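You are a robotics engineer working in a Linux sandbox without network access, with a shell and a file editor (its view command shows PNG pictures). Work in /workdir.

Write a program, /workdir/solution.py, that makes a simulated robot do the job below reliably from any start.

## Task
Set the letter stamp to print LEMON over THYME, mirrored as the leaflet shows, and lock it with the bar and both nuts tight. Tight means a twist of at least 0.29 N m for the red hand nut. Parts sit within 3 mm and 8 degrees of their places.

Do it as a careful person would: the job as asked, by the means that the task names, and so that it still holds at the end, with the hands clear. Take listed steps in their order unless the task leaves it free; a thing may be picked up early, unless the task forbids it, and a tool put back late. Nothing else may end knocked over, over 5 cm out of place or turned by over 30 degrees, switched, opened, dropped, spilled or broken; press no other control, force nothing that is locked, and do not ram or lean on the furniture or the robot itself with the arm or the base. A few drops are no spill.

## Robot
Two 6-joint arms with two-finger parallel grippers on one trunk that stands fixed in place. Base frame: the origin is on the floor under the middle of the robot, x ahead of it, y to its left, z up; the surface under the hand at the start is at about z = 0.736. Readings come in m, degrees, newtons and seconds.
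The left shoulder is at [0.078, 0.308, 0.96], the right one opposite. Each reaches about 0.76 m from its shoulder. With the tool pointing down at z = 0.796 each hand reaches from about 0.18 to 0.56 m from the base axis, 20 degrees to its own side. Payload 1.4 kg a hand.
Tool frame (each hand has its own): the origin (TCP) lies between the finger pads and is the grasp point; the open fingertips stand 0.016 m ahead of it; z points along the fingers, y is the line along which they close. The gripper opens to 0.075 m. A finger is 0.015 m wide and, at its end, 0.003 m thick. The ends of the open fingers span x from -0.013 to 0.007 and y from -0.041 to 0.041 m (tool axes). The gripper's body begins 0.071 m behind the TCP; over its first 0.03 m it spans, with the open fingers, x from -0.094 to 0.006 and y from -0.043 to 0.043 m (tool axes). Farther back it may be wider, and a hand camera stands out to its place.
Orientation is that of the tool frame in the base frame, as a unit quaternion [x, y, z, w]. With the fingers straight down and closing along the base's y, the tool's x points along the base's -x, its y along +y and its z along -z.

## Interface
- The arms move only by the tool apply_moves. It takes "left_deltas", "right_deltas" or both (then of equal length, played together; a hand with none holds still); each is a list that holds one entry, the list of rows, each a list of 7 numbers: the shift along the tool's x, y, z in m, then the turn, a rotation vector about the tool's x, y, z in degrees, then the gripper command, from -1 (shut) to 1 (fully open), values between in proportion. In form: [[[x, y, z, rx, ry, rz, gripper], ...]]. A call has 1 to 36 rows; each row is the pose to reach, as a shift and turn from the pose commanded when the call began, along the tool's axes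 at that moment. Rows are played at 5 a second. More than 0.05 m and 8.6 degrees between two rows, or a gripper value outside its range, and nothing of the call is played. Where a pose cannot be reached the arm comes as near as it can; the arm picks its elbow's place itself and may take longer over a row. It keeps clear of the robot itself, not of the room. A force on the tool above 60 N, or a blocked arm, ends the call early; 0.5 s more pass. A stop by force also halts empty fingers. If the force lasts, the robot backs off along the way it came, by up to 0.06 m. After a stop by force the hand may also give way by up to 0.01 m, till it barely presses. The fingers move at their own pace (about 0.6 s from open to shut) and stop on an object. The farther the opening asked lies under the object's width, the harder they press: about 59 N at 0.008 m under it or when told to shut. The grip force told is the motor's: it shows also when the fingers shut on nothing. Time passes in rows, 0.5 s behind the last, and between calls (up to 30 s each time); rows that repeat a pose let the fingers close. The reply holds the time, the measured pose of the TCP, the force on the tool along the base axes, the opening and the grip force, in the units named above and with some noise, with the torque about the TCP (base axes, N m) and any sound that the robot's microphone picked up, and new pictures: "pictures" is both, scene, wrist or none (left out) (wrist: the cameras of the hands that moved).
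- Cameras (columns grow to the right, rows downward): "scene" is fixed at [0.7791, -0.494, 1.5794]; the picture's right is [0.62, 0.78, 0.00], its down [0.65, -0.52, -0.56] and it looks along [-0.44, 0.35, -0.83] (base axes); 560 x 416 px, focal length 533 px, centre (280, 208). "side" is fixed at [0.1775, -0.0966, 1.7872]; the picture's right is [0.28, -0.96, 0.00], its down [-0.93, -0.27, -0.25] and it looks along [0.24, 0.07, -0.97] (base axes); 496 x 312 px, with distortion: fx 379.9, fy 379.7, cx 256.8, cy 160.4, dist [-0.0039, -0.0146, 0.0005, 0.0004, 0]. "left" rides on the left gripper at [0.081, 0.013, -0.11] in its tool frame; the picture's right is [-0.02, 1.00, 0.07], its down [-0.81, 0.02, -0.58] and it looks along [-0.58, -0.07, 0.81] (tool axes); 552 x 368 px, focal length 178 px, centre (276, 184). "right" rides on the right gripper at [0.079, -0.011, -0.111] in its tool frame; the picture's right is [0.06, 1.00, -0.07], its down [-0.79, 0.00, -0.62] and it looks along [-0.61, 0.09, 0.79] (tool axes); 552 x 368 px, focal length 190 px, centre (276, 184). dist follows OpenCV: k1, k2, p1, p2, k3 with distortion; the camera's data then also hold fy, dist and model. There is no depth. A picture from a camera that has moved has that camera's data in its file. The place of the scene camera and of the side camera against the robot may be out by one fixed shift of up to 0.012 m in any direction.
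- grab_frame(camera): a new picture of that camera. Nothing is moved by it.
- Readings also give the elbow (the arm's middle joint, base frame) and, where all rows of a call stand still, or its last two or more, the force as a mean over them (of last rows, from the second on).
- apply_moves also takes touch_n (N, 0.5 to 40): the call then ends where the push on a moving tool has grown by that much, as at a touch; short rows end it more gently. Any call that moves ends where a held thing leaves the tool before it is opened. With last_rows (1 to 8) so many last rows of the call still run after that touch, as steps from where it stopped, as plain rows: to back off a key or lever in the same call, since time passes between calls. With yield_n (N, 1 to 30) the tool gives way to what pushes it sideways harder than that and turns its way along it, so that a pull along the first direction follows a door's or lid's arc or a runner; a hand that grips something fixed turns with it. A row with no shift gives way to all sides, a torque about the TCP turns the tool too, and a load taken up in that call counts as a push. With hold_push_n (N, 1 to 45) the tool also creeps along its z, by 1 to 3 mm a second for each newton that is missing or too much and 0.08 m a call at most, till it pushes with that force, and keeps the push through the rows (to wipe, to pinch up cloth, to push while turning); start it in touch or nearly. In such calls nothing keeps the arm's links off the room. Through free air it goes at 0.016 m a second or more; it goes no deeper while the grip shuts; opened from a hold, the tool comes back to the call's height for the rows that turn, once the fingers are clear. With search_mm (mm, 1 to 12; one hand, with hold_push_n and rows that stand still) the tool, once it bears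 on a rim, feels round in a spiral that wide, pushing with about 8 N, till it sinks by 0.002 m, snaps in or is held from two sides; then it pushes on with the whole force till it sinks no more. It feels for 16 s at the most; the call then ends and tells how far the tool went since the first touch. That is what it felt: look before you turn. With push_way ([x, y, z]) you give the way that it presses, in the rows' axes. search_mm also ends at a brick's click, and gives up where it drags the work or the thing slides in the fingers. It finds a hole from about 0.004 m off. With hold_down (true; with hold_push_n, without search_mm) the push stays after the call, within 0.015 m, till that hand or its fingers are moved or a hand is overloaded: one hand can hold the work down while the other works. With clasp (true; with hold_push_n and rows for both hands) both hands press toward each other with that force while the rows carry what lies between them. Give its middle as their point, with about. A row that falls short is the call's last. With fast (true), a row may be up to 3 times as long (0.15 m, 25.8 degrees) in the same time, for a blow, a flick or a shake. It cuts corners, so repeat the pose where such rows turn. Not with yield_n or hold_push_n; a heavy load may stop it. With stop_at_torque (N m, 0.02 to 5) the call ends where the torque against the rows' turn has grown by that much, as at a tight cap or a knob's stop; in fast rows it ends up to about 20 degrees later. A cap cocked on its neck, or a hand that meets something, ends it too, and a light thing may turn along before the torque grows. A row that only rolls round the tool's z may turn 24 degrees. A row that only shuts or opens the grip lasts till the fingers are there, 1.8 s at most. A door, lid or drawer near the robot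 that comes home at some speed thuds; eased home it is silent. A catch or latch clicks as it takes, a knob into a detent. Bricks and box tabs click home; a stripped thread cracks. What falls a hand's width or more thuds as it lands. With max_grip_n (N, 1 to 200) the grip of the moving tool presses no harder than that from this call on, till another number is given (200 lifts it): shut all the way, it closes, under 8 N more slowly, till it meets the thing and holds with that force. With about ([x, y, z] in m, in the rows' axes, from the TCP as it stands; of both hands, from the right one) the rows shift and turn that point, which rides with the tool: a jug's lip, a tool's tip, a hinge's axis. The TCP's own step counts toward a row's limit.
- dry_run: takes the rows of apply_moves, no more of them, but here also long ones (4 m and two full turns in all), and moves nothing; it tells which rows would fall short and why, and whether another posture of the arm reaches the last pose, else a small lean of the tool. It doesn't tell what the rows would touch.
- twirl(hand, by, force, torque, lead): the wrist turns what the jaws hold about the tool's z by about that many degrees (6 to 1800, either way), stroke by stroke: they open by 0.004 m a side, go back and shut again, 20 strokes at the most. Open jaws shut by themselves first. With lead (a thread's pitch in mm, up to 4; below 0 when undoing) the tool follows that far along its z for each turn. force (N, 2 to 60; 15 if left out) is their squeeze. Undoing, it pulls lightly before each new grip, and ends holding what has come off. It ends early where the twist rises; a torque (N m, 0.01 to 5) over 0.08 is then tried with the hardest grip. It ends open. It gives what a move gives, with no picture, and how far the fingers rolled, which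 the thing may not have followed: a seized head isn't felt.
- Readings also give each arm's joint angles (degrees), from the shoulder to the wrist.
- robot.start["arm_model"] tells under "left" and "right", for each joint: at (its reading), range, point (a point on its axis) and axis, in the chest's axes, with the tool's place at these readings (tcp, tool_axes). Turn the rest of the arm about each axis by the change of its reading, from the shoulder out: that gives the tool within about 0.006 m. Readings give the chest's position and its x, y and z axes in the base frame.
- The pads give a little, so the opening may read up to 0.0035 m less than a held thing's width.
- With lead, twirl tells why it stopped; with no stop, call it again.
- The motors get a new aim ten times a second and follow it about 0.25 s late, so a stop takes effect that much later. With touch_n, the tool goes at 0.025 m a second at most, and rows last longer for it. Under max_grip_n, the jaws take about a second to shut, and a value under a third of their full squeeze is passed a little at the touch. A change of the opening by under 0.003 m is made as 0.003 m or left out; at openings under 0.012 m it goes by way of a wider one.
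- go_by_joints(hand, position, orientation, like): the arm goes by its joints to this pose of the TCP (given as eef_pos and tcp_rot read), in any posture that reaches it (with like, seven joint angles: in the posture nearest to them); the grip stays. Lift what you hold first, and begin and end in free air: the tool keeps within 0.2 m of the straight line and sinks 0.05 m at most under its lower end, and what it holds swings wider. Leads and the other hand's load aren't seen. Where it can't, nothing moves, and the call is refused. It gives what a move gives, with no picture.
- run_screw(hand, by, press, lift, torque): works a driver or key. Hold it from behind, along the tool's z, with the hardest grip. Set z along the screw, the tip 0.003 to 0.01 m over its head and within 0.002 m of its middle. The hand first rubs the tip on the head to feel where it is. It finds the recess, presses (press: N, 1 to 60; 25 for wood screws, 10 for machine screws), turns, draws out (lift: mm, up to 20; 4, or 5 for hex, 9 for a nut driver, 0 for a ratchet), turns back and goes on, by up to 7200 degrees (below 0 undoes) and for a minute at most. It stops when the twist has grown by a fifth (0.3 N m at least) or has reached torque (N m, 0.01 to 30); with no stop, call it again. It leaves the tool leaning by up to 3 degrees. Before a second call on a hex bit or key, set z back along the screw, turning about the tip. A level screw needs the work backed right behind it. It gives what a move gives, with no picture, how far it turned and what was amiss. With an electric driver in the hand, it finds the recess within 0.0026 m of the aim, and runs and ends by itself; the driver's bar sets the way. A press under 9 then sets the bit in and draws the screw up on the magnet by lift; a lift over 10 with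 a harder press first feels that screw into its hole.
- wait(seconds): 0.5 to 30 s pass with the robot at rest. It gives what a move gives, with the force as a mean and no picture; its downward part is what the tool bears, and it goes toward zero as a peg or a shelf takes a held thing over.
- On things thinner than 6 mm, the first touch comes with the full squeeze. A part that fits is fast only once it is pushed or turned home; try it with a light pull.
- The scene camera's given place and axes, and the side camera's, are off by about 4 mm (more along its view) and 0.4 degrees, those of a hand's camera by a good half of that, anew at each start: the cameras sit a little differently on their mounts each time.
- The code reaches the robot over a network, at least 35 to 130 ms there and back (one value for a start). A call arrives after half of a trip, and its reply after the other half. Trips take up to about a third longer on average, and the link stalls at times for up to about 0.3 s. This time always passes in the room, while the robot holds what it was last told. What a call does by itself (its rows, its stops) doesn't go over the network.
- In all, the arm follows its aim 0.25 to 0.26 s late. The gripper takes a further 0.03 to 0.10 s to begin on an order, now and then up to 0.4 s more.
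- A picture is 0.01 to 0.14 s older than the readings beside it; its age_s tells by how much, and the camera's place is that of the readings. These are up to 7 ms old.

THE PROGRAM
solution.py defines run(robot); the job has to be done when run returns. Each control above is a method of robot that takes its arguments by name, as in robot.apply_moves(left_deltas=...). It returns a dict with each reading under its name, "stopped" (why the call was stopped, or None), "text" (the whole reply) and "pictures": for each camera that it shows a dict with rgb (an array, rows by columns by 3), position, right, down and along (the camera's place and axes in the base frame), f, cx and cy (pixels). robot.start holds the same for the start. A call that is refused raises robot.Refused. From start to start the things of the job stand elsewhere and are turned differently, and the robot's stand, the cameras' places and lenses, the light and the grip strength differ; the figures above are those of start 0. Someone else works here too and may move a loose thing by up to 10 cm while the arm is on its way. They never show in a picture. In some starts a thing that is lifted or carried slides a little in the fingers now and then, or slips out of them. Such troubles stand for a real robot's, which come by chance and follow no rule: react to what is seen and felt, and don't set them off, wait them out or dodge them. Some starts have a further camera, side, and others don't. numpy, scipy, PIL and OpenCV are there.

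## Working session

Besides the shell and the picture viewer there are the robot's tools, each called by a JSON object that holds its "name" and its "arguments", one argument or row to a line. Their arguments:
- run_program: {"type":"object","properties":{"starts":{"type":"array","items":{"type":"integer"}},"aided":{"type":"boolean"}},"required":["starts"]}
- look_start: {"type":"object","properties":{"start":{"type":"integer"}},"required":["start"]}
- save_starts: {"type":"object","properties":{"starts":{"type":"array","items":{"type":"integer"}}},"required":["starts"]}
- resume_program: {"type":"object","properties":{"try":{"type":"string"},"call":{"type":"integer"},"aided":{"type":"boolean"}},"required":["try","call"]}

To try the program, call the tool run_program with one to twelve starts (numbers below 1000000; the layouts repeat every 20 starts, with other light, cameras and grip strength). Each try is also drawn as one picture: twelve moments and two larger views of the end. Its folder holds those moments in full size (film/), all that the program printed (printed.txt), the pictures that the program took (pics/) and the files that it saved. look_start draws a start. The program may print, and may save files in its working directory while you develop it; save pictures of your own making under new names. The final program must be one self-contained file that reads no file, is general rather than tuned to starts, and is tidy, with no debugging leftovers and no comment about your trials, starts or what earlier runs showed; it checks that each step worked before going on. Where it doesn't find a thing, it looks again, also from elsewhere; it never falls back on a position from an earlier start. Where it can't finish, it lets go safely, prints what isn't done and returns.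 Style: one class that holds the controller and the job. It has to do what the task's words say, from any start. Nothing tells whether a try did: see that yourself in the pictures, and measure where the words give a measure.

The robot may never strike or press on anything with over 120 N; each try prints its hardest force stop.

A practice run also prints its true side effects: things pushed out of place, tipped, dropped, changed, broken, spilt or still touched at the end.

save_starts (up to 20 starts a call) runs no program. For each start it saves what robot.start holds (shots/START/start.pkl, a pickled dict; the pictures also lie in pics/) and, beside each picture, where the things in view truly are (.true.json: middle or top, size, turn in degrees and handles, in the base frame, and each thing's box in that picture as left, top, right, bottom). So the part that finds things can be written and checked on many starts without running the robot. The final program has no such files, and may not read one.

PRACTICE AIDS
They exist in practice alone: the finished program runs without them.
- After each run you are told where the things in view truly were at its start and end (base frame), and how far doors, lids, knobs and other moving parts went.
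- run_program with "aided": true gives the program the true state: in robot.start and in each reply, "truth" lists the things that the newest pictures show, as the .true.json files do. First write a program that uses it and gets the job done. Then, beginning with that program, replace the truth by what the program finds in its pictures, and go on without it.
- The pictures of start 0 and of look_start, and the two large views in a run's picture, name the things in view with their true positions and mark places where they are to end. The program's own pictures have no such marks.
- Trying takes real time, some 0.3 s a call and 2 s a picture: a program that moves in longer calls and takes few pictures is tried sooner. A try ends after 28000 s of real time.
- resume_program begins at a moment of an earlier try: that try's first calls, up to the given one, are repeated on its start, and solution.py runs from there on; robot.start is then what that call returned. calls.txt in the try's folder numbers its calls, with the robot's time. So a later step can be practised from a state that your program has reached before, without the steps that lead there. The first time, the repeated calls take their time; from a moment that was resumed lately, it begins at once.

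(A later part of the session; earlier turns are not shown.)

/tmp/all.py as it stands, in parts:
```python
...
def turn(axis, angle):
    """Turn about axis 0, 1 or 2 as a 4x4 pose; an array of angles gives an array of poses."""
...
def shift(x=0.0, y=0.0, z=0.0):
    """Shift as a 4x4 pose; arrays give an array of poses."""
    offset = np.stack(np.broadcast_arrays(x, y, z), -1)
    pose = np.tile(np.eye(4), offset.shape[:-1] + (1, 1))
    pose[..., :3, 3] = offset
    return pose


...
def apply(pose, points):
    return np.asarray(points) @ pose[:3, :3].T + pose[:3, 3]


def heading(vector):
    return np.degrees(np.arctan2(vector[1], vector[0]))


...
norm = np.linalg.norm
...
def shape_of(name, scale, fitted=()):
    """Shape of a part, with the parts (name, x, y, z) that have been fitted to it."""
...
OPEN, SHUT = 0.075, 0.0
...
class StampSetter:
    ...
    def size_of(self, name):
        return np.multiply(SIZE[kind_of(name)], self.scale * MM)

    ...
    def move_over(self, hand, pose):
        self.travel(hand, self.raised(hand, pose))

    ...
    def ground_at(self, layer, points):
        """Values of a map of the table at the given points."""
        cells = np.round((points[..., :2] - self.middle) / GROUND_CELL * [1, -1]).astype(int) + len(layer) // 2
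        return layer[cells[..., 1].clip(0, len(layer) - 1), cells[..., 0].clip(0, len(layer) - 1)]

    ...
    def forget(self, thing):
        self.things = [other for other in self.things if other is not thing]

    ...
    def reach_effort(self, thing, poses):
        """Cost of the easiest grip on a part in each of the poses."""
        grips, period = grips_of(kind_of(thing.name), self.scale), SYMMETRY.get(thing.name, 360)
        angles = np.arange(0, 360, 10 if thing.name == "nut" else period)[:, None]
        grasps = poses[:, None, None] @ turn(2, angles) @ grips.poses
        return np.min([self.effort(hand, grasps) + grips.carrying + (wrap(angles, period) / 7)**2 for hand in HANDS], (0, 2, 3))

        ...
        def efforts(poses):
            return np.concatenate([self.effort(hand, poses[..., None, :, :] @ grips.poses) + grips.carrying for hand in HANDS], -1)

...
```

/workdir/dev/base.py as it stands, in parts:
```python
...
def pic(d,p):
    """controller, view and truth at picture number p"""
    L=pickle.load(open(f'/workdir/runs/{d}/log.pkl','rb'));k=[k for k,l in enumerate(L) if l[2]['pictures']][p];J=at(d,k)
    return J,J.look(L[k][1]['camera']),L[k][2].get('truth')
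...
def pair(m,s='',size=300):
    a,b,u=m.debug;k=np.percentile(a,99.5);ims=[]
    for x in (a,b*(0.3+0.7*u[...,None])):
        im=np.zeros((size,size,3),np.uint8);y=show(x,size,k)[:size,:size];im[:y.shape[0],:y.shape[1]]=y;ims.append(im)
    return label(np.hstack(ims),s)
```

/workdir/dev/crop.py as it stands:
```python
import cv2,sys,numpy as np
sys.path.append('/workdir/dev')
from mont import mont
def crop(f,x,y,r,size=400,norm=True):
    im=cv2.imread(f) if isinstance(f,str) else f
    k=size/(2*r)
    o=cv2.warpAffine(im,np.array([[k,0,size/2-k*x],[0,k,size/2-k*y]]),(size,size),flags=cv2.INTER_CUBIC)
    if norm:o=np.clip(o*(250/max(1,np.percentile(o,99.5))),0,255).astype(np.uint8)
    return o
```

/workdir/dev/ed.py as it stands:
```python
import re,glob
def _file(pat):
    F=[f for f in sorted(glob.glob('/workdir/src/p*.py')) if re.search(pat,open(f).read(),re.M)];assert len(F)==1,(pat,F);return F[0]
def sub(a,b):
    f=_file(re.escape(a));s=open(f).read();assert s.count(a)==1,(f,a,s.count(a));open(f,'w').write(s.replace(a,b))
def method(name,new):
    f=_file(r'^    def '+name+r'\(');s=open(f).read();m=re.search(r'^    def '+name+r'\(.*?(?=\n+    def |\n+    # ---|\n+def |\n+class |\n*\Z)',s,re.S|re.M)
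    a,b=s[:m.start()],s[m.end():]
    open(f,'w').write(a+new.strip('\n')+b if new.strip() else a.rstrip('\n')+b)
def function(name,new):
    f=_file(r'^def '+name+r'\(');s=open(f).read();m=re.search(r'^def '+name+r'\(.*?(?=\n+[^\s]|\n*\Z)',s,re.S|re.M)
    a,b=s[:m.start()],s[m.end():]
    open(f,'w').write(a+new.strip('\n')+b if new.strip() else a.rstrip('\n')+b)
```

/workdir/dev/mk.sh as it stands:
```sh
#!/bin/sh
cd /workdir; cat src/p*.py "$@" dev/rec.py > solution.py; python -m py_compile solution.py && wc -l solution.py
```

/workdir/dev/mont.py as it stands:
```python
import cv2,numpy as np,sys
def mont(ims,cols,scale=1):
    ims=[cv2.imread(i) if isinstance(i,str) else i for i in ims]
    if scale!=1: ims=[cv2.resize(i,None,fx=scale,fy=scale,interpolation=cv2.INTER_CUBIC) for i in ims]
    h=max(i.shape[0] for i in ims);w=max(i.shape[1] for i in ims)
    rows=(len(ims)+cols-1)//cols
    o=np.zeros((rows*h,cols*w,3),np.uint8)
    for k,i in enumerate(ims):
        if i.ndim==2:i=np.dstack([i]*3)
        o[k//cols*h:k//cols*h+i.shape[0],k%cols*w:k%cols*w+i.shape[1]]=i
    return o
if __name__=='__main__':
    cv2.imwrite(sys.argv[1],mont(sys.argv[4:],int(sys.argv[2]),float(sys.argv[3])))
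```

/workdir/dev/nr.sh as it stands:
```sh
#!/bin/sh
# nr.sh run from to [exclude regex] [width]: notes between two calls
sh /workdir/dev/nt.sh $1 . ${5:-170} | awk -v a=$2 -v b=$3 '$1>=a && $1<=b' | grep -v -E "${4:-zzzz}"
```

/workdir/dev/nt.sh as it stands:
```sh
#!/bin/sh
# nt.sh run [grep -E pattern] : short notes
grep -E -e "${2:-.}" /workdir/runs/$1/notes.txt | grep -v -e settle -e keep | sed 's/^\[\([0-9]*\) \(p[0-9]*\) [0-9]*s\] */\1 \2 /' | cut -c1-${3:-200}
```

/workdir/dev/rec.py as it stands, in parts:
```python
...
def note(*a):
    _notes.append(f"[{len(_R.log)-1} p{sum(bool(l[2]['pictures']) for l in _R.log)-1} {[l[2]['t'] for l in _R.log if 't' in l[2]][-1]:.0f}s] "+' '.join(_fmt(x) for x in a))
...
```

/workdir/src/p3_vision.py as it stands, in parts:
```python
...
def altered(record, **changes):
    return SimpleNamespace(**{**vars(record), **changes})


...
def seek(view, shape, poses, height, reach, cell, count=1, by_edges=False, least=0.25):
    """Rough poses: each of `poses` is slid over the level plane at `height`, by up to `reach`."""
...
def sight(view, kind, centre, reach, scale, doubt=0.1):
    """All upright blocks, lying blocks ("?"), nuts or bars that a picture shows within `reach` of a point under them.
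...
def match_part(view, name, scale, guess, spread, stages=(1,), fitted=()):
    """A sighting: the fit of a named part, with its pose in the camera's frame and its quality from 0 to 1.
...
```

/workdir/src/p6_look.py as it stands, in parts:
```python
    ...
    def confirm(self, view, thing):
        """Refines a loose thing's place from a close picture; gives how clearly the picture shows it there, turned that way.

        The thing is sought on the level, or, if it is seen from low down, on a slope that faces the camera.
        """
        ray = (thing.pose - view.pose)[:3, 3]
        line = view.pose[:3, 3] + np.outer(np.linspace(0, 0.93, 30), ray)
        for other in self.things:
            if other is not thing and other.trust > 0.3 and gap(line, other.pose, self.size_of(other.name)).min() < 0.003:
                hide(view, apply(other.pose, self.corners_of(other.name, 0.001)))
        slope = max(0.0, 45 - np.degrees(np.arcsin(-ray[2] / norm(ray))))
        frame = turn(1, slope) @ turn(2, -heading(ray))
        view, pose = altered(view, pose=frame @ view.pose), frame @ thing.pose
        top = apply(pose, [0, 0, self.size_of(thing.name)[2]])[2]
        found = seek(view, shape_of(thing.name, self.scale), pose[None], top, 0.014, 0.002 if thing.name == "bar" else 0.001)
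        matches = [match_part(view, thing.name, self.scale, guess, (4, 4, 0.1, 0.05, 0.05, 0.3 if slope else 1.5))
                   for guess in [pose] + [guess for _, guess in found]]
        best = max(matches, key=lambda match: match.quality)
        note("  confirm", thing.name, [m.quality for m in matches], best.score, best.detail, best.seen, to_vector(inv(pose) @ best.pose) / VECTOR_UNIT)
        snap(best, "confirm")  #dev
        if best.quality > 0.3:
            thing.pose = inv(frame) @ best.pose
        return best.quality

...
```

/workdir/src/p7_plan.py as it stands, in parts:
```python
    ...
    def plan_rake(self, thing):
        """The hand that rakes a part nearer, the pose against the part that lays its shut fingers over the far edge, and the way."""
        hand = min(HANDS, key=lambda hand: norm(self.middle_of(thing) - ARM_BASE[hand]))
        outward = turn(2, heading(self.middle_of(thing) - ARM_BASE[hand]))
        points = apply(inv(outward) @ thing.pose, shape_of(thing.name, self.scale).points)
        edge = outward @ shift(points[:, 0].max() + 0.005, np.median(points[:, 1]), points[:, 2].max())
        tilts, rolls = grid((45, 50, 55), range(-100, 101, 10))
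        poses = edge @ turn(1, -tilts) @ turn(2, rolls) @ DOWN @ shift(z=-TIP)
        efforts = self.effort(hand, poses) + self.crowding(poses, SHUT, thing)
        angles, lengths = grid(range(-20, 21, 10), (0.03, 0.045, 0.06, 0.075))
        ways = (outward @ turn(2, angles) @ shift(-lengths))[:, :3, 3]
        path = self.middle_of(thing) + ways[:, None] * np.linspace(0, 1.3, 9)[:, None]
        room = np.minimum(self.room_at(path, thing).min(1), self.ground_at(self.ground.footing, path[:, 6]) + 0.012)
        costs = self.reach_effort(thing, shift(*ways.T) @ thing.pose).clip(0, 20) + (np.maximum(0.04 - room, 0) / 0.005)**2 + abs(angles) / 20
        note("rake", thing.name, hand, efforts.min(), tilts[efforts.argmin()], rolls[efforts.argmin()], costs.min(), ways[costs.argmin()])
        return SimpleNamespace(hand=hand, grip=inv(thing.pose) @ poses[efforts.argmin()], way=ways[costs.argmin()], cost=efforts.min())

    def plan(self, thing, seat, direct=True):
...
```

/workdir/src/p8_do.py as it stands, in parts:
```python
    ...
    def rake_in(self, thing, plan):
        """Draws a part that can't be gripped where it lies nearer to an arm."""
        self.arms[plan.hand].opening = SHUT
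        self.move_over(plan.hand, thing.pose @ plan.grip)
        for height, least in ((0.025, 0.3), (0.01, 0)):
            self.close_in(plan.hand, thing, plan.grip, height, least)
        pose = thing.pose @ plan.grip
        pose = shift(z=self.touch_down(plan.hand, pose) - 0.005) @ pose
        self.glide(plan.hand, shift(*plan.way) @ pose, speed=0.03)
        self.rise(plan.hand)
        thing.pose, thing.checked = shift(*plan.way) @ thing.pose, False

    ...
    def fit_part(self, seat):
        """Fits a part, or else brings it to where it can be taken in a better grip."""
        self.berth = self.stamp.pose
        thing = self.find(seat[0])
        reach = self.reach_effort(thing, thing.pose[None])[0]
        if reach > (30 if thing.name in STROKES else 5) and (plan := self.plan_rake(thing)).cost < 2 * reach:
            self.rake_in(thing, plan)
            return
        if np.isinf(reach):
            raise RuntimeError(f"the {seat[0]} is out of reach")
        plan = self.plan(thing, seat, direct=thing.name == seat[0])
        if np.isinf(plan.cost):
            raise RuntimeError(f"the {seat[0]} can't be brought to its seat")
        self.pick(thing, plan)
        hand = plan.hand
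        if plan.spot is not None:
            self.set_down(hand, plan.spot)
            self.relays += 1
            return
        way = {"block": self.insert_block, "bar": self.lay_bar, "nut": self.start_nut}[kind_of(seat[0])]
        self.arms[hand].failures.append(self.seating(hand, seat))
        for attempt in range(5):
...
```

View /workdir/dev/a.png

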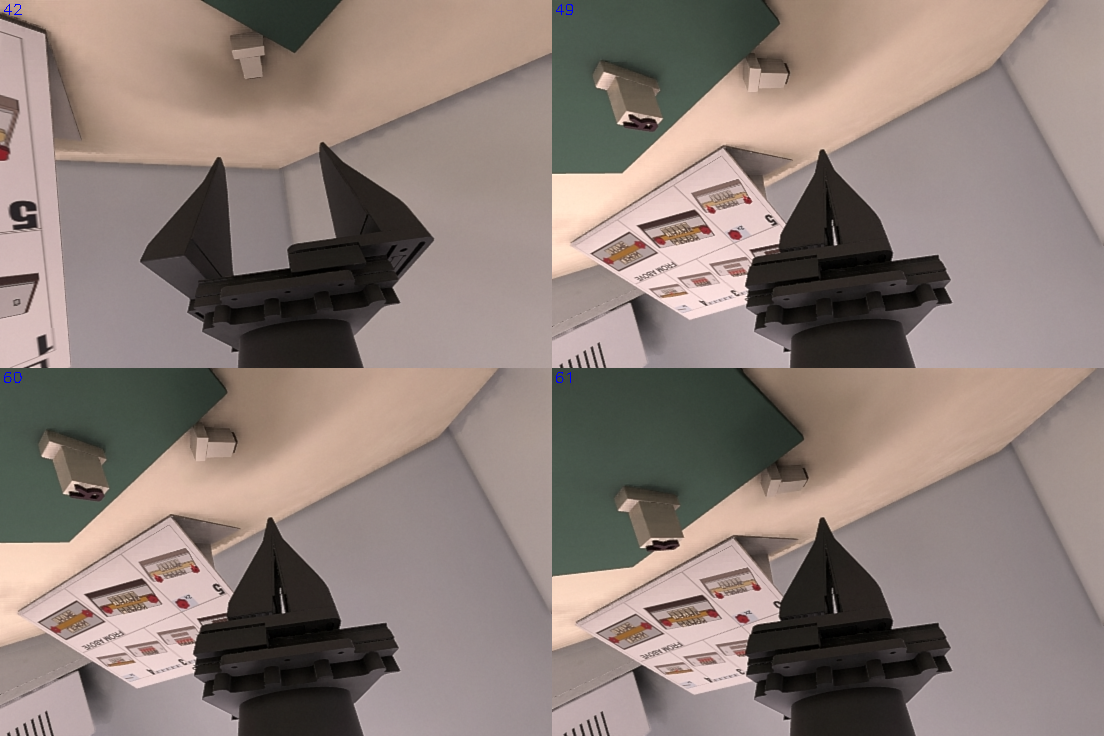

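```bash
cd /workdir; cat dev/rec.py | head -80; sed -n 1,124p src/p2_shapes.py
```

```text
# ---- development recorder
import pickle as _pk, traceback as _tb, time as _time, zlib as _zl
_run=run;CAP=1900
class _Rec:
    def __init__(s,r): s.r=r;s.start=r.start;s.Refused=r.Refused;s.log=[];s.add('start',{},r.start)
    def add(s,n,kw,o):
        o=dict(o);o['pictures']={c:dict(p,rgb=_zl.crc32(np.ascontiguousarray(p['rgb']).tobytes())) for c,p in (o.get('pictures') or {}).items()};s.log.append((n,kw,o))
    def __getattr__(s,n):
        def f(**kw):
            if len(s.log)>CAP: raise ValueError('CALL CAP')
            o=getattr(s.r,n)(**kw);s.add(n,kw,o);return o
        return f
_notes=[]
def note(*a):
    _notes.append(f"[{len(_R.log)-1} p{sum(bool(l[2]['pictures']) for l in _R.log)-1} {[l[2]['t'] for l in _R.log if 't' in l[2]][-1]:.0f}s] "+' '.join(_fmt(x) for x in a))
def run(robot):
    global _R
    _R=_Rec(robot);t0=_time.process_time()
    try: _run(_R)
    except Exception: _notes.append(_tb.format_exc());print(_notes[-1][-120:])
    finally:
        note('cpu',_time.process_time()-t0)
        _pk.dump(_R.log,open('log.pkl','wb'));open('notes.txt','w').write('\n'.join(_notes)+'\n')
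def tname(t):
    n=t['name'];return 'stamp' if 'stamp block' in n else 'nut' if 'nut' in n else 'bar' if 'bar' in n else n[7].upper() if 'block' in n else 'mat'
def versus(J,th,back=None):
    c=J.middle_of(th);L=[l[2]['truth'] for l in _R.log if l[2].get('truth') and l[2]['pictures']];T=sum(L[-1:] if th.checked else L,[])
    T=[t for t in T if tname(t)!='mat']
    if not T: return ''
    t=min(T,key=lambda t:norm(c[:2]-t['centre'][:2]));e=(c-t['centre'])*1000
    if norm(e[:2])>25: return '(FALSE)'
    return '('+('' if tname(t)==th.name else '!'+tname(t)+' ')+f"{e[0]:.0f},{e[1]:.0f},{e[2]:.0f};{wrap(heading(th.pose[:,0])-t['yaw'],SYMMETRY.get(th.name,360)):.0f}"+(f";T{t['tilt']}" if t['tilt'] else '')+')'
_snaps=[]
def snap(m,tag):
    if hasattr(m,'debug'):
        _snaps.append((len(_R.log)-1,f'{tag} {m.name} {m.score:.2f}',m.debug[0].astype(np.float16),m.debug[1].astype(np.float16)));_pk.dump(_snaps[-1],open('snaps.pkl','ab'))
def keep(J):
    note('keep');_pk.dump((len(_R.log)-1,{k:v for k,v in vars(J).items() if k not in('robot','reply','views')}),open('states.pkl','ab'))
    open('notes.txt','w').write('\n'.join(_notes)+'\n')
def restore(J):
    if '_STATE' not in globals(): return False
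    import base64;vars(J).update(_pk.loads(_zl.decompress(base64.b64decode(_STATE))));[vars(J).setdefault(k,v) for k,v in (("relays",0),("burdens",{}))];[[vars(a).setdefault(k,v) for k,v in (("trim",np.zeros(6)),("adrift",False))] for a in J.arms.values()];return True
def seated(J,seat):
    T=[l[2]['truth'] for l in _R.log if l[2].get('truth')][-1:];T=sum(T,[]);S=[t for t in T if tname(t)=='stamp']
    if not S: return ''
    s=S[0];y=heading(J.stamp.pose[:,0]);P=shift(*s['centre'][:2],s['foot_top_z'][0])@turn(2,y+wrap(s['yaw']-y,180))@shift(*np.multiply(seat[1:],s['size'][0]/180))
    C=[(apply(inv(P),t['centre'])*1000-[0,0,J.size_of(seat[0])[2]*500],wrap(t['yaw']-heading(P[:,0])),t['tilt']) for t in T if tname(t)==seat[0]]
    if not C: return 'unseen'
    e,y,t=min(C,key=lambda c:norm(c[0]));return f'true {e.round(1).tolist()} yaw {y:.0f} tilt {t}'
def _fmt(x,n=2):
    if isinstance(x,(float,np.floating)): return f'{round(float(x),n):g}'
    if isinstance(x,(list,tuple,np.ndarray)) and np.ndim(np.array(x,object)): return '['+' '.join(_fmt(y,1 if isinstance(y,(float,np.floating)) and abs(y)>1 else 2) for y in x)+']'
    return str(x)
SPY=True
def spy(J,hand,seat):
    if not SPY or 'truth' not in J.reply: return ''
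    T=J.robot.grab_frame(camera=hand)['truth'];return seated(J,seat)+str([(t['yaw'],t['tilt']) for t in T if tname(t)=='stamp'])+str([(tname(t),t['tilt']) for t in T if t['tilt']>2 and len(tname(t))==1])

# ---------------------------------------------------------------- the parts' shapes

MM = 0.001
PLATE, STUD, POCKET_DEPTH, PITCH, ROW, STUD_X = 32.0, 17.0, 8.0, 16.5, 17.0, 72.0
FOOT, STEM, STEM_SIZE = 8.0, 30.5, (13.6, 15.8)
SIZE = {"block": (13.6, 24.0, 33.0), "nut": (25.2, 25.2, 13.0), "bar": (167.6, 16.2, 8.0),
        "stamp": (180.0, 80.0, PLATE)}
MAT, THREAD = 4.0, 0.8
ROWS = {"LEMON": ROW, "THYME": -ROW}
SYMMETRY = {"nut": 60, "bar": 180, "stamp": 180, "O": 180, "N": 180, "H": 180, "?": 180}

# Name and place on the stamp of each part, in the leaflet's order; mirrored, the words run from right to left.
TYPE_SEATS = [(letter, (2 - k) * PITCH, y, PLATE - POCKET_DEPTH) for word, y in ROWS.items() for k, letter in enumerate(word)]
BAR_SEAT = ("bar", 0.0, 0.0, PLATE)
SEATS = TYPE_SEATS + [BAR_SEAT] + [("nut", x, 0.0, PLATE + SIZE["bar"][2]) for x in (STUD_X, -STUD_X)]


def rectangle(length, width, x=0.0, y=0.0):
    return np.array([(1, 1), (-1, 1), (-1, -1), (1, -1)]) * [length / 2, width / 2] + [x, y]


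def circle(radius, x=0.0, count=12):
    angle = np.linspace(0, 2 * np.pi, count, endpoint=False)
    return np.stack([x + radius * np.cos(angle), radius * np.sin(angle)], 1)


# The strokes of each letter as it prints; the type carries their mirror image.
STROKES = {
    "L": [[(-1, 1), (-1, -1), (0.9, -1)]],
    "E": [[(1, 1), (-1, 1), (-1, -1), (1, -1)], [(-1, 0), (0.5, 0)]],
    "M": [[(-1, -1), (-1, 1), (0, -0.3), (1, 1), (1, -1)]],
    "O": [circle(1.0)[np.arange(13) % 12]],
    "N": [[(-1, -1), (-1, 1), (1, -1), (1, 1)]],
    "T": [[(-1, 1), (1, 1)], [(0, 1), (0, -1)]],
    "H": [[(-1, 1), (-1, -1)], [(1, 1), (1, -1)], [(-1, 0), (1, 0)]],
    "Y": [[(-1, 1), (0, -0.1), (1, 1)], [(0, -0.1), (0, -1)]],
    "A": [[(-1, -1), (0, 1), (1, -1)], [(-0.7, -0.4), (0.7, -0.4)]],
    "R": [[(-1, -1), (-1, 1), (0.6, 1), (1, 0.5), (0.6, 0), (-1, 0)], [(0, 0), (1, -1)]],
}
LETTER_SPAN, STROKE_WIDTH, STROKE_END = (4.25, 5.65), 1.9, 0.6


def letter_outlines(letter):
    outlines = []
    for line in STROKES.get(letter, STROKES["O"]):
        points = np.array(line) * LETTER_SPAN * [-1, 1]
            stroke = rectangle(norm(b - a) + 2 * STROKE_END, STROKE_WIDTH)
            outlines.append(stroke @ turn(2, heading(b - a))[:2, :2].T + (a + b) / 2)
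    return outlines


# Colours against the table's, in linear light.
COLOUR = {"cream": (1.0, 1.0, 1.0), "ink": (0.08, 0.06, 0.07), "wood": (0.12, 0.06, 0.05), "steel": (1.0, 1.1, 1.7),
          "brass": (0.9, 0.5, 0.06), "red": (0.8, 0.08, 0.1), "hole": (0.06, 0.04, 0.04), "rim": (0.25, 0.2, 0.2)}

# Least and most that a part's red and blue may be against its green, as logarithms.
TINT = {"block": [(-0.35, -0.95), (0.65, 0.25)], "nut": [(1.1, -9), (5, 2)], "bar": [(-0.2, -9), (1.3, -0.7)],
        "stamp": [(-1, -1), (1, 1)]}


def layers_of(name):
    """A part as layers from the bottom up: outlines, lower and upper height, material."""
    length, width, height = SIZE[kind_of(name)]
    if name == "stamp":
        pockets = [rectangle(14.6, 25.0, k * PITCH, y) for k in range(-2, 3) for y in ROWS.values()]
        plate, floor = [rectangle(172.0, 72.0)], PLATE - POCKET_DEPTH
        return [([rectangle(length, width)], 0, floor, "wood"), (plate, floor, PLATE, "rim"),
                (plate, PLATE, PLATE, "steel"), (pockets, PLATE, PLATE, "hole")]
    if name == "bar":
        outline = rectangle(length - 8, width - 8).repeat(3, 0) + circle(4.2) @ turn(2, -15)[:2, :2]
        return [([outline], 0, height, "brass")]
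    if name == "nut":
        lobes = circle(12.75 - 1.25 * np.cos(np.arange(36) * np.pi / 3), count=36)
        return [([circle(8.0)], 0, 3, "red"), ([lobes], 3, height, "red"), ([circle(3.5)], height, height, "hole")]
    ledges = [([rectangle(length, width / 2, 0, side * width / 4)], FOOT, FOOT, f"cream {side}") for side in (-1, 1)]
    return [([rectangle(length, width)], 0, FOOT, "cream"), *ledges, ([rectangle(*STEM_SIZE)], FOOT, STEM, "cream"),
            (letter_outlines(name), STEM, height, "ink")]


def kind_of(name):
    """Blocks are named by their letter, or "?" while it is unread; other parts by their kind."""
    return name if name in SIZE else "block"


def build_shape(layers, scale):
    """Flat faces of a stack of layers; faces of one material that look the same way share a shade."""
    faces, shades = [], {}
    for outlines, low, high, material in layers:
        for outline in outlines if high > low else ():
            for a, b in zip(outline, np.roll(outline, -1, 0)):
                normal = np.array([b[1] - a[1], a[0] - b[0], 0]) / norm(b - a)
                way = "top" if material == "ink" else round(heading(normal) / 90) % 4
                faces.append(([(*a, low), (*b, low), (*b, high), (*a, high)], normal, (material, way), (low + high) / 2))
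        for outline in outlines:
            faces.append(([(*p, high) for p in outline], (0, 0, 1), (material, "top"), (low + high) / 2))
            if low == 0:
                faces.append(([(*p, low) for p in outline], (0, 0, -1), (material, "bottom"), high / 2))
    corners, normals, keys, levels = zip(*faces)
    shade = np.array([shades.setdefault(key, len(shades)) for key in keys])
    points, first = np.concatenate(corners) * scale * MM, np.cumsum([0] + [len(c) for c in corners])
    colours = np.array([np.multiply(COLOUR[material.split()[0]], 1.0 if way == "top" else 0.55) for material, way in shades])
    return SimpleNamespace(points=points, first=first, normals=np.array(normals, float), shade=shade, colours=colours,
                           offsets=(points[first[:-1]] * normals).sum(1), levels=np.array(levels) * scale * MM)


@lru_cache(maxsize=None)
def shape_of(name, scale, fitted=()):
    """Shape of a part, with the parts (name, x, y, z) that have been fitted to it."""
    stack = {}
    for part, x, y, z in ((name, 0, 0, 0),) + fitted:
        for outlines, low, high, material in layers_of(part):
            low, high = (max(h + z, PLATE) if z else h for h in (low, high))
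            stack.setdefault((low, high, material), []).extend(outline + [x, y] for outline in outlines)
    return build_shape([(outlines, *key) for key, outlines in stack.items()], scale)


def finger_corners(side, opening):
    """Corners of one wedge-shaped finger in the tool frame."""
    sections = [(16, -5, 6, 3), (0, -19, 7, 6), (-67, -70, 15, 28)]
    return np.array([(x * MM, side * (opening / 2 + y * MM), z * MM)
                     for z, back, front, thick in sections for x in (back, front) for y in (0, thick)])
```

```bash
cd /workdir; cat > dev/t76.py <<'E'
exec(open('/workdir/dev/base.py').read())
d='045_start214';ims=[]
QUIET=True
for pe,p in ((38,42),(43,44),(45,46),(48,49),(50,51),(52,53)):
    J,v,t=pic(d,pe)
    s=sight(v,'?',np.array([0.655,0.258,J.table]),0.02,J.scale);s=max(s,key=lambda s:s.quality)
    ims.append(pair(s,f'{pe} {s.quality:.2f}',160))
    J,view,t=pic(d,p)
    thing=s
    ray = (thing.pose - view.pose)[:3, 3]
    slope = max(0.0, 45 - np.degrees(np.arcsin(-ray[2] / norm(ray))))
    frame = turn(1, slope) @ turn(2, -heading(ray))
    view, pose = altered(view, pose=frame @ view.pose), frame @ thing.pose
    top = apply(pose, [0, 0, J.size_of(thing.name)[2]])[2]
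    for e in (False,True):
        found = seek(view, shape_of(thing.name, J.scale), pose[None], top, 0.014, 0.001,by_edges=e,least=0.05)
        m=match_part(view, thing.name, J.scale, found[0][1], (4, 4, 0.1, 0.05, 0.05, 0.3 if slope else 1.5))
        print(p,slope,e,found[0][0],(found[0][1]-pose)[:3,3]*1000,m.quality,m.outline)
        ims.append(pair(m,f'{p} {e} {m.quality:.2f}',160))
cv2.imwrite('/workdir/dev/a.png',mont(ims,3))
E
python3 dev/t76.py
```

```text
42 0.5025654862407123 False 0.1737215 [11. 14.  0.] 0.662377590733123 0.1960197240114212
42 0.5025654862407123 True 0.6405713 [-11.  -6.   0.] 0.5105778721537658 0.582382082939148
44 1.6263747212246003 False 0.13434142 [-3. -9.  0.] 0.2304671209448176 0.12195446342229843
44 1.6263747212246003 True 0.65385514 [-4. -3.  0.] 0.5532522328366605 0.5384635925292969
46 0.9524243351643733 False 0.1415178 [-7. 12.  0.] 0.40121574510011226 0.044850707054138184
46 0.9524243351643733 True 0.6555594 [-3. -4.  0.] 0.5794871613398447 0.5742571949958801
49 5.200713457909615 False 0.24141422 [-6. -2.  0.] 0.5226240779643404 0.496497243642807
49 5.200713457909615 True 0.55949044 [-7. -2.  0.] 0.48040079041490147 0.4991168677806854
51 5.1185020606993845 False 0.21099122 [-4. -2.  0.] 0.5156801324593285 0.4629104733467102
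51 5.1185020606993845 True 0.565762 [-5. -2.  0.] 0.49321594525999524 0.45666050910949707
53 5.253493528569557 False 0.22427776 [-6. -2.  0.] 0.5162692186400074 0.49136921763420105
53 5.253493528569557 True 0.5559877 [-6. -2.  0.] 0.5162692186400074 0.49136921763420105
```

View /workdir/dev/a.png

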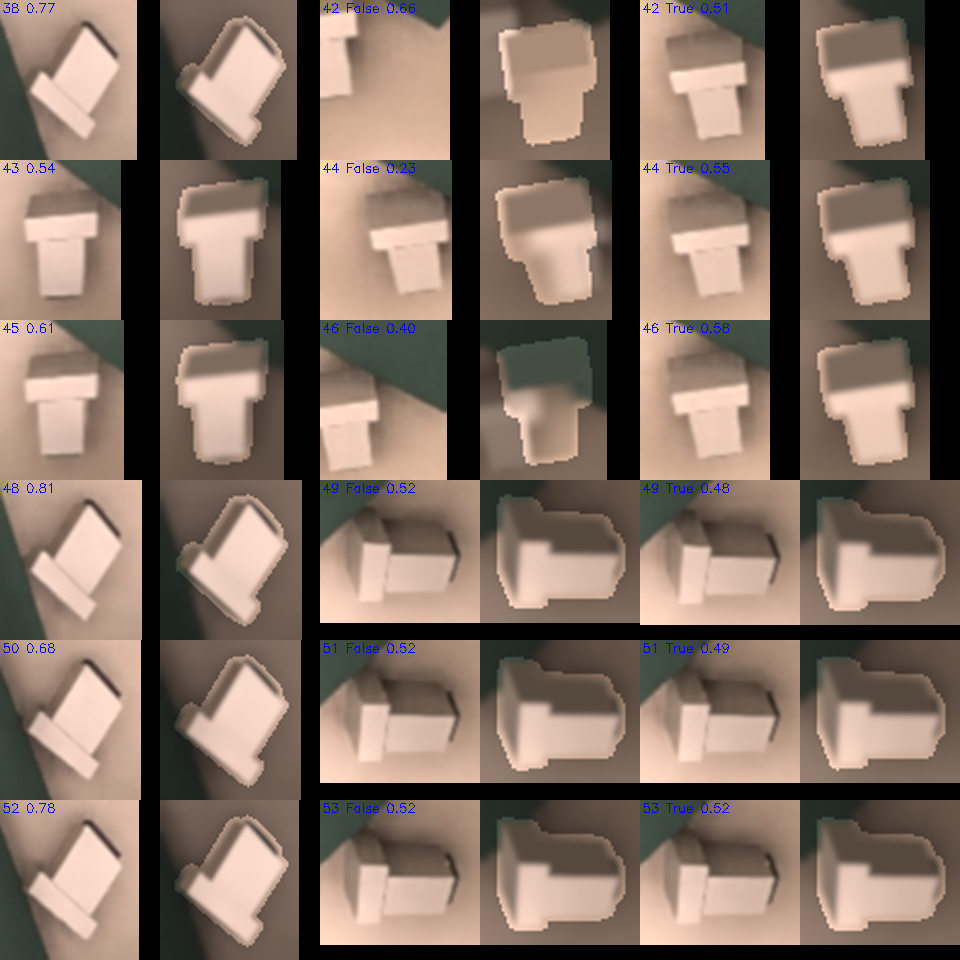

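```bash
cd /workdir; sh dev/nr.sh 045_start214 1660 1692 "settle|berth|\[\]" 190 | tail -12;  sh dev/nr.sh 045_start214 190 362 "settle|berth|0.02 \[\]" 190 | head -40
```

```text
1661 p704 near M 0.02 [[M 0.65]]
1661 p704 at (-0,-1,3;-1)
1686 p714 near ? 0.02 [[? 0.52]]
1686 p714 at (FALSE)
1690 p716 near ? 0.02 [[? 0.53]]
1690 p716 at (FALSE)
1690 p716 rake ? right inf 45 -100 51.36 [-0.03 -0.01 0]
1690 p716 GAVE UP the L is out of reach
1692 p716 cpu 1100.4
193 p79 near ? 0.14 []
195 p80 near ? 0.14 []
221 p91 near ? 0.02 [[? 0.53]]
221 p91 at (FALSE)
228 p94 near ? 0.02 [[? 0.55]]
228 p94 at (FALSE)
234 p97 near ? 0.02 [[? 0.52]]
234 p97 at (FALSE)
336 p145 near Y 0.02 [[Y 0.82]]
336 p145 at (-3,2,3;-0)
338 p146 near O 0.02 [[O 0.79]]
338 p146 at (-0,-1,3;0)
341 p147 near H 0.02 [[H 0.75]]
341 p147 at (-3,0,3;0)
344 p148 near M 0.02 [[M 0.77]]
344 p148 at (-3,0,3;1)
346 p149 near M 0.02 [[M 0.72]]
346 p149 at (-1,-2,3;1)
348 p150 near N 0.02 [[N 0.83]]
348 p150 at (-3,-0,3;-1)
351 p151 near A 0.02 [[A 0.73]]
351 p151 at (-5,-0,3;-0)
353 p152 near R 0.02 [[R 0.37]]
353 p152 at (-7,1,3;0)
355 p153 near ? 0.02 [[? 0.73]]
355 p153 at (!L -4,1,3;-9;T90)
361 p156 rake ? left 0.64 45 -20 0.13 [-0.07 0.01 0]
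```

```bash
cd /workdir; cat > /tmp/e.py <<'E'
exec(open('/workdir/dev/ed.py').read())
sub('''        found = seek(view, shape_of(thing.name, self.scale), pose[None], top, 0.014, 0.002 if thing.name == "bar" else 0.001)
''','''        cell, unread = 0.002 if thing.name == "bar" else 0.001, thing.name == "?"
        found = seek(view, shape_of(thing.name, self.scale), pose[None], top, 0.016, cell, by_edges=unread)
''')
sub('''        best = max(matches, key=lambda match: match.quality)
        note("  confirm"''','''        best = max(matches, key=lambda match: match.quality + unread * match.outline)
        note("  confirm"''')
sub('''        costs = self.reach_effort(thing, shift(*ways.T) @ thing.pose).clip(0, 20) + (np.maximum(0.04 - room, 0) / 0.005)**2 + abs(angles) / 20
''','''        costs = self.reach_effort(thing, shift(*ways.T) @ thing.pose).clip(0, 20) + (np.maximum(0.04 - room, 0) / 0.005)**2
        costs += abs(angles) / 20 + 10 * (np.diff(self.ground_at(self.ground.mats, path)) == 1).any(1)
''')
sub('''way=ways[costs.argmin()], cost=efforts.min())''','''way=ways[costs.argmin()],
                               cost=efforts.min() + costs.min())''')
sub('''        self.arms[plan.hand].opening = SHUT
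        self.move_over(plan.hand, thing.pose @ plan.grip)
''','''        self.arms[plan.hand].opening = SHUT
        self.arms[plan.hand].failures.append(thing.pose @ plan.grip)
        self.move_over(plan.hand, thing.pose @ plan.grip)
''')
sub('''        if np.isinf(reach):
            raise RuntimeError(f"the {seat[0]} is out of reach")
        plan = self.plan(thing, seat, direct=thing.name == seat[0])
        if np.isinf(plan.cost):
            raise RuntimeError(f"the {seat[0]} can't be brought to its seat")
''','''        if np.isinf(reach) or np.isinf((plan := self.plan(thing, seat, direct=thing.name == seat[0])).cost):
            if thing.name == seat[0]:
                raise RuntimeError(f"the {seat[0]} can't be brought to its seat")
            self.forget(thing)
            return
''')
E
python3 /tmp/e.py; sh dev/mk.sh; sh dev/nr.sh 045_start100 505 516 "" 200; sh dev/nr.sh 045_start100 545 575 "settle" 200;  sh dev/nr.sh 045_start109 558 570 "settle" 200
```

```text
2205 solution.py
505 p135 confirm bar [0.83 0.85] 0.94 0 0.99 [-1.8 1.1 -0.94 0.01 -0.04 -0.02]
508 p135 touch -2.42 pressed 2.58 [0.4 -4 15.9]
509 p135 touch -5.37 pressed 3.63 [-2.5 -8 33]
511 p136 confirm bar [0.77 0.77] 0.85 0 0.99 [4 1.8 -0.15 -0.07 -0.03 0.25]
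514 p136 SETBACK the hand was hindered
515 p136 plan bar left cost 6.92 take 0.84 grip 44 slack 0 tilt 0.07 [0.28 0.08]
545 p143 confirm bar [0.86 0.87] 0.96 0 1 [4.7 7.7 0.07 -0.01 0.02 0.61]
547 p144 confirm bar [0.85 0.85] 0.94 0 1 [0.56 0.05 0.04 -0.01 0.02 -0.15]
550 p144 touch 0.22 pressed 5.22 [2.7 5.5 11.4]
552 p145 confirm bar [0.85 0.85] 0.94 0 1 [0.47 0.28 0.07 -0.01 0.03 0.04]
554 p145 grip 14.4 15.06 58.4 [0.79 0 1.1]
556 p146 load 0.98 [0.48 0.47 0.05 0.02 0.33 -0.86] 0 0.99
558 p147 load 0.87 [-0.2 -0.16 -0.1 0.05 -0.01 0.06] 0 0.95
558 p147 stamp [0.77 0.77] 0.51 [0.45 1.2 0.63 -0.49 0.58 -0.21]
560 p148 stamp [0.73 0.73] 0.5 [1.1 -0.57 -0.09 -0.75 0.23 0.16]
562 p148 touch -3.23 pressed 1.77 [-0.5 -1 5.7]
563 p148 touch -2.98 pressed 6.02 [3.9 -2.5 15.6]
565 p149 stamp [0.72 0.72] 0.5 [-1.7 -0.47 0.89 -0.81 0.19 0.23]
567 p149 touch -2.26 pressed 3.74 [-0.2 -2.1 13.6]
568 p150 tap [-1.4 0] -2.26 [1.3 -0.36 29] true [-2.4, 2.0, 22.6] yaw -1 tilt 5[(-69.0, 0)][]
569 p151 stamp [0.62 0.62] 0.52 [0.18 -1.2 -1 -1.2 0.13 0.08]
569 p151 miss [0.02 0.86]
571 p152 lower 9.87 [0.12 -0.44 22.9 -0.11 9.7 0.36] [-2 -5.2 22.9] true [-2.8, 1.1, 15.6] yaw 0 tilt 0[(-69.0, 0)][]
571 p152 SETBACK the bar did not go down
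574 p153 load 0.84 [-0.22 0.03 0.2 0.01 -0.01 -0.08] 0 0.94
560 p153 confirm nut [0.54 0.84] 0.93 0.99 1 [0.08 3.9 -0.03 -0.01 0 0.13]
560 p153 plan nut left cost 1.05 take 0 grip 15 slack 0 tilt 0.26 direct
563 p154 confirm nut [0.16 0.84] 0.93 0.99 1 [5.7 -2.8 0.02 -0 0 0.39]
565 p155 confirm nut [0] 0 0.65 1 [-0.37 -1 0 -0 0 0.16]
565 p155 SETBACK a part was not in its place
568 p156 near nut 0.02 []
568 p156 near nut 0.14 [[nut 0.82]]
568 p156 at (-3,0,-0;0)
570 p157 near nut 0.02 [[nut 0.71]]
570 p157 at (-3,0,-1;0)
570 p157 plan nut left cost 1.05 take 0 grip 15 slack 0 tilt 0 direct
```

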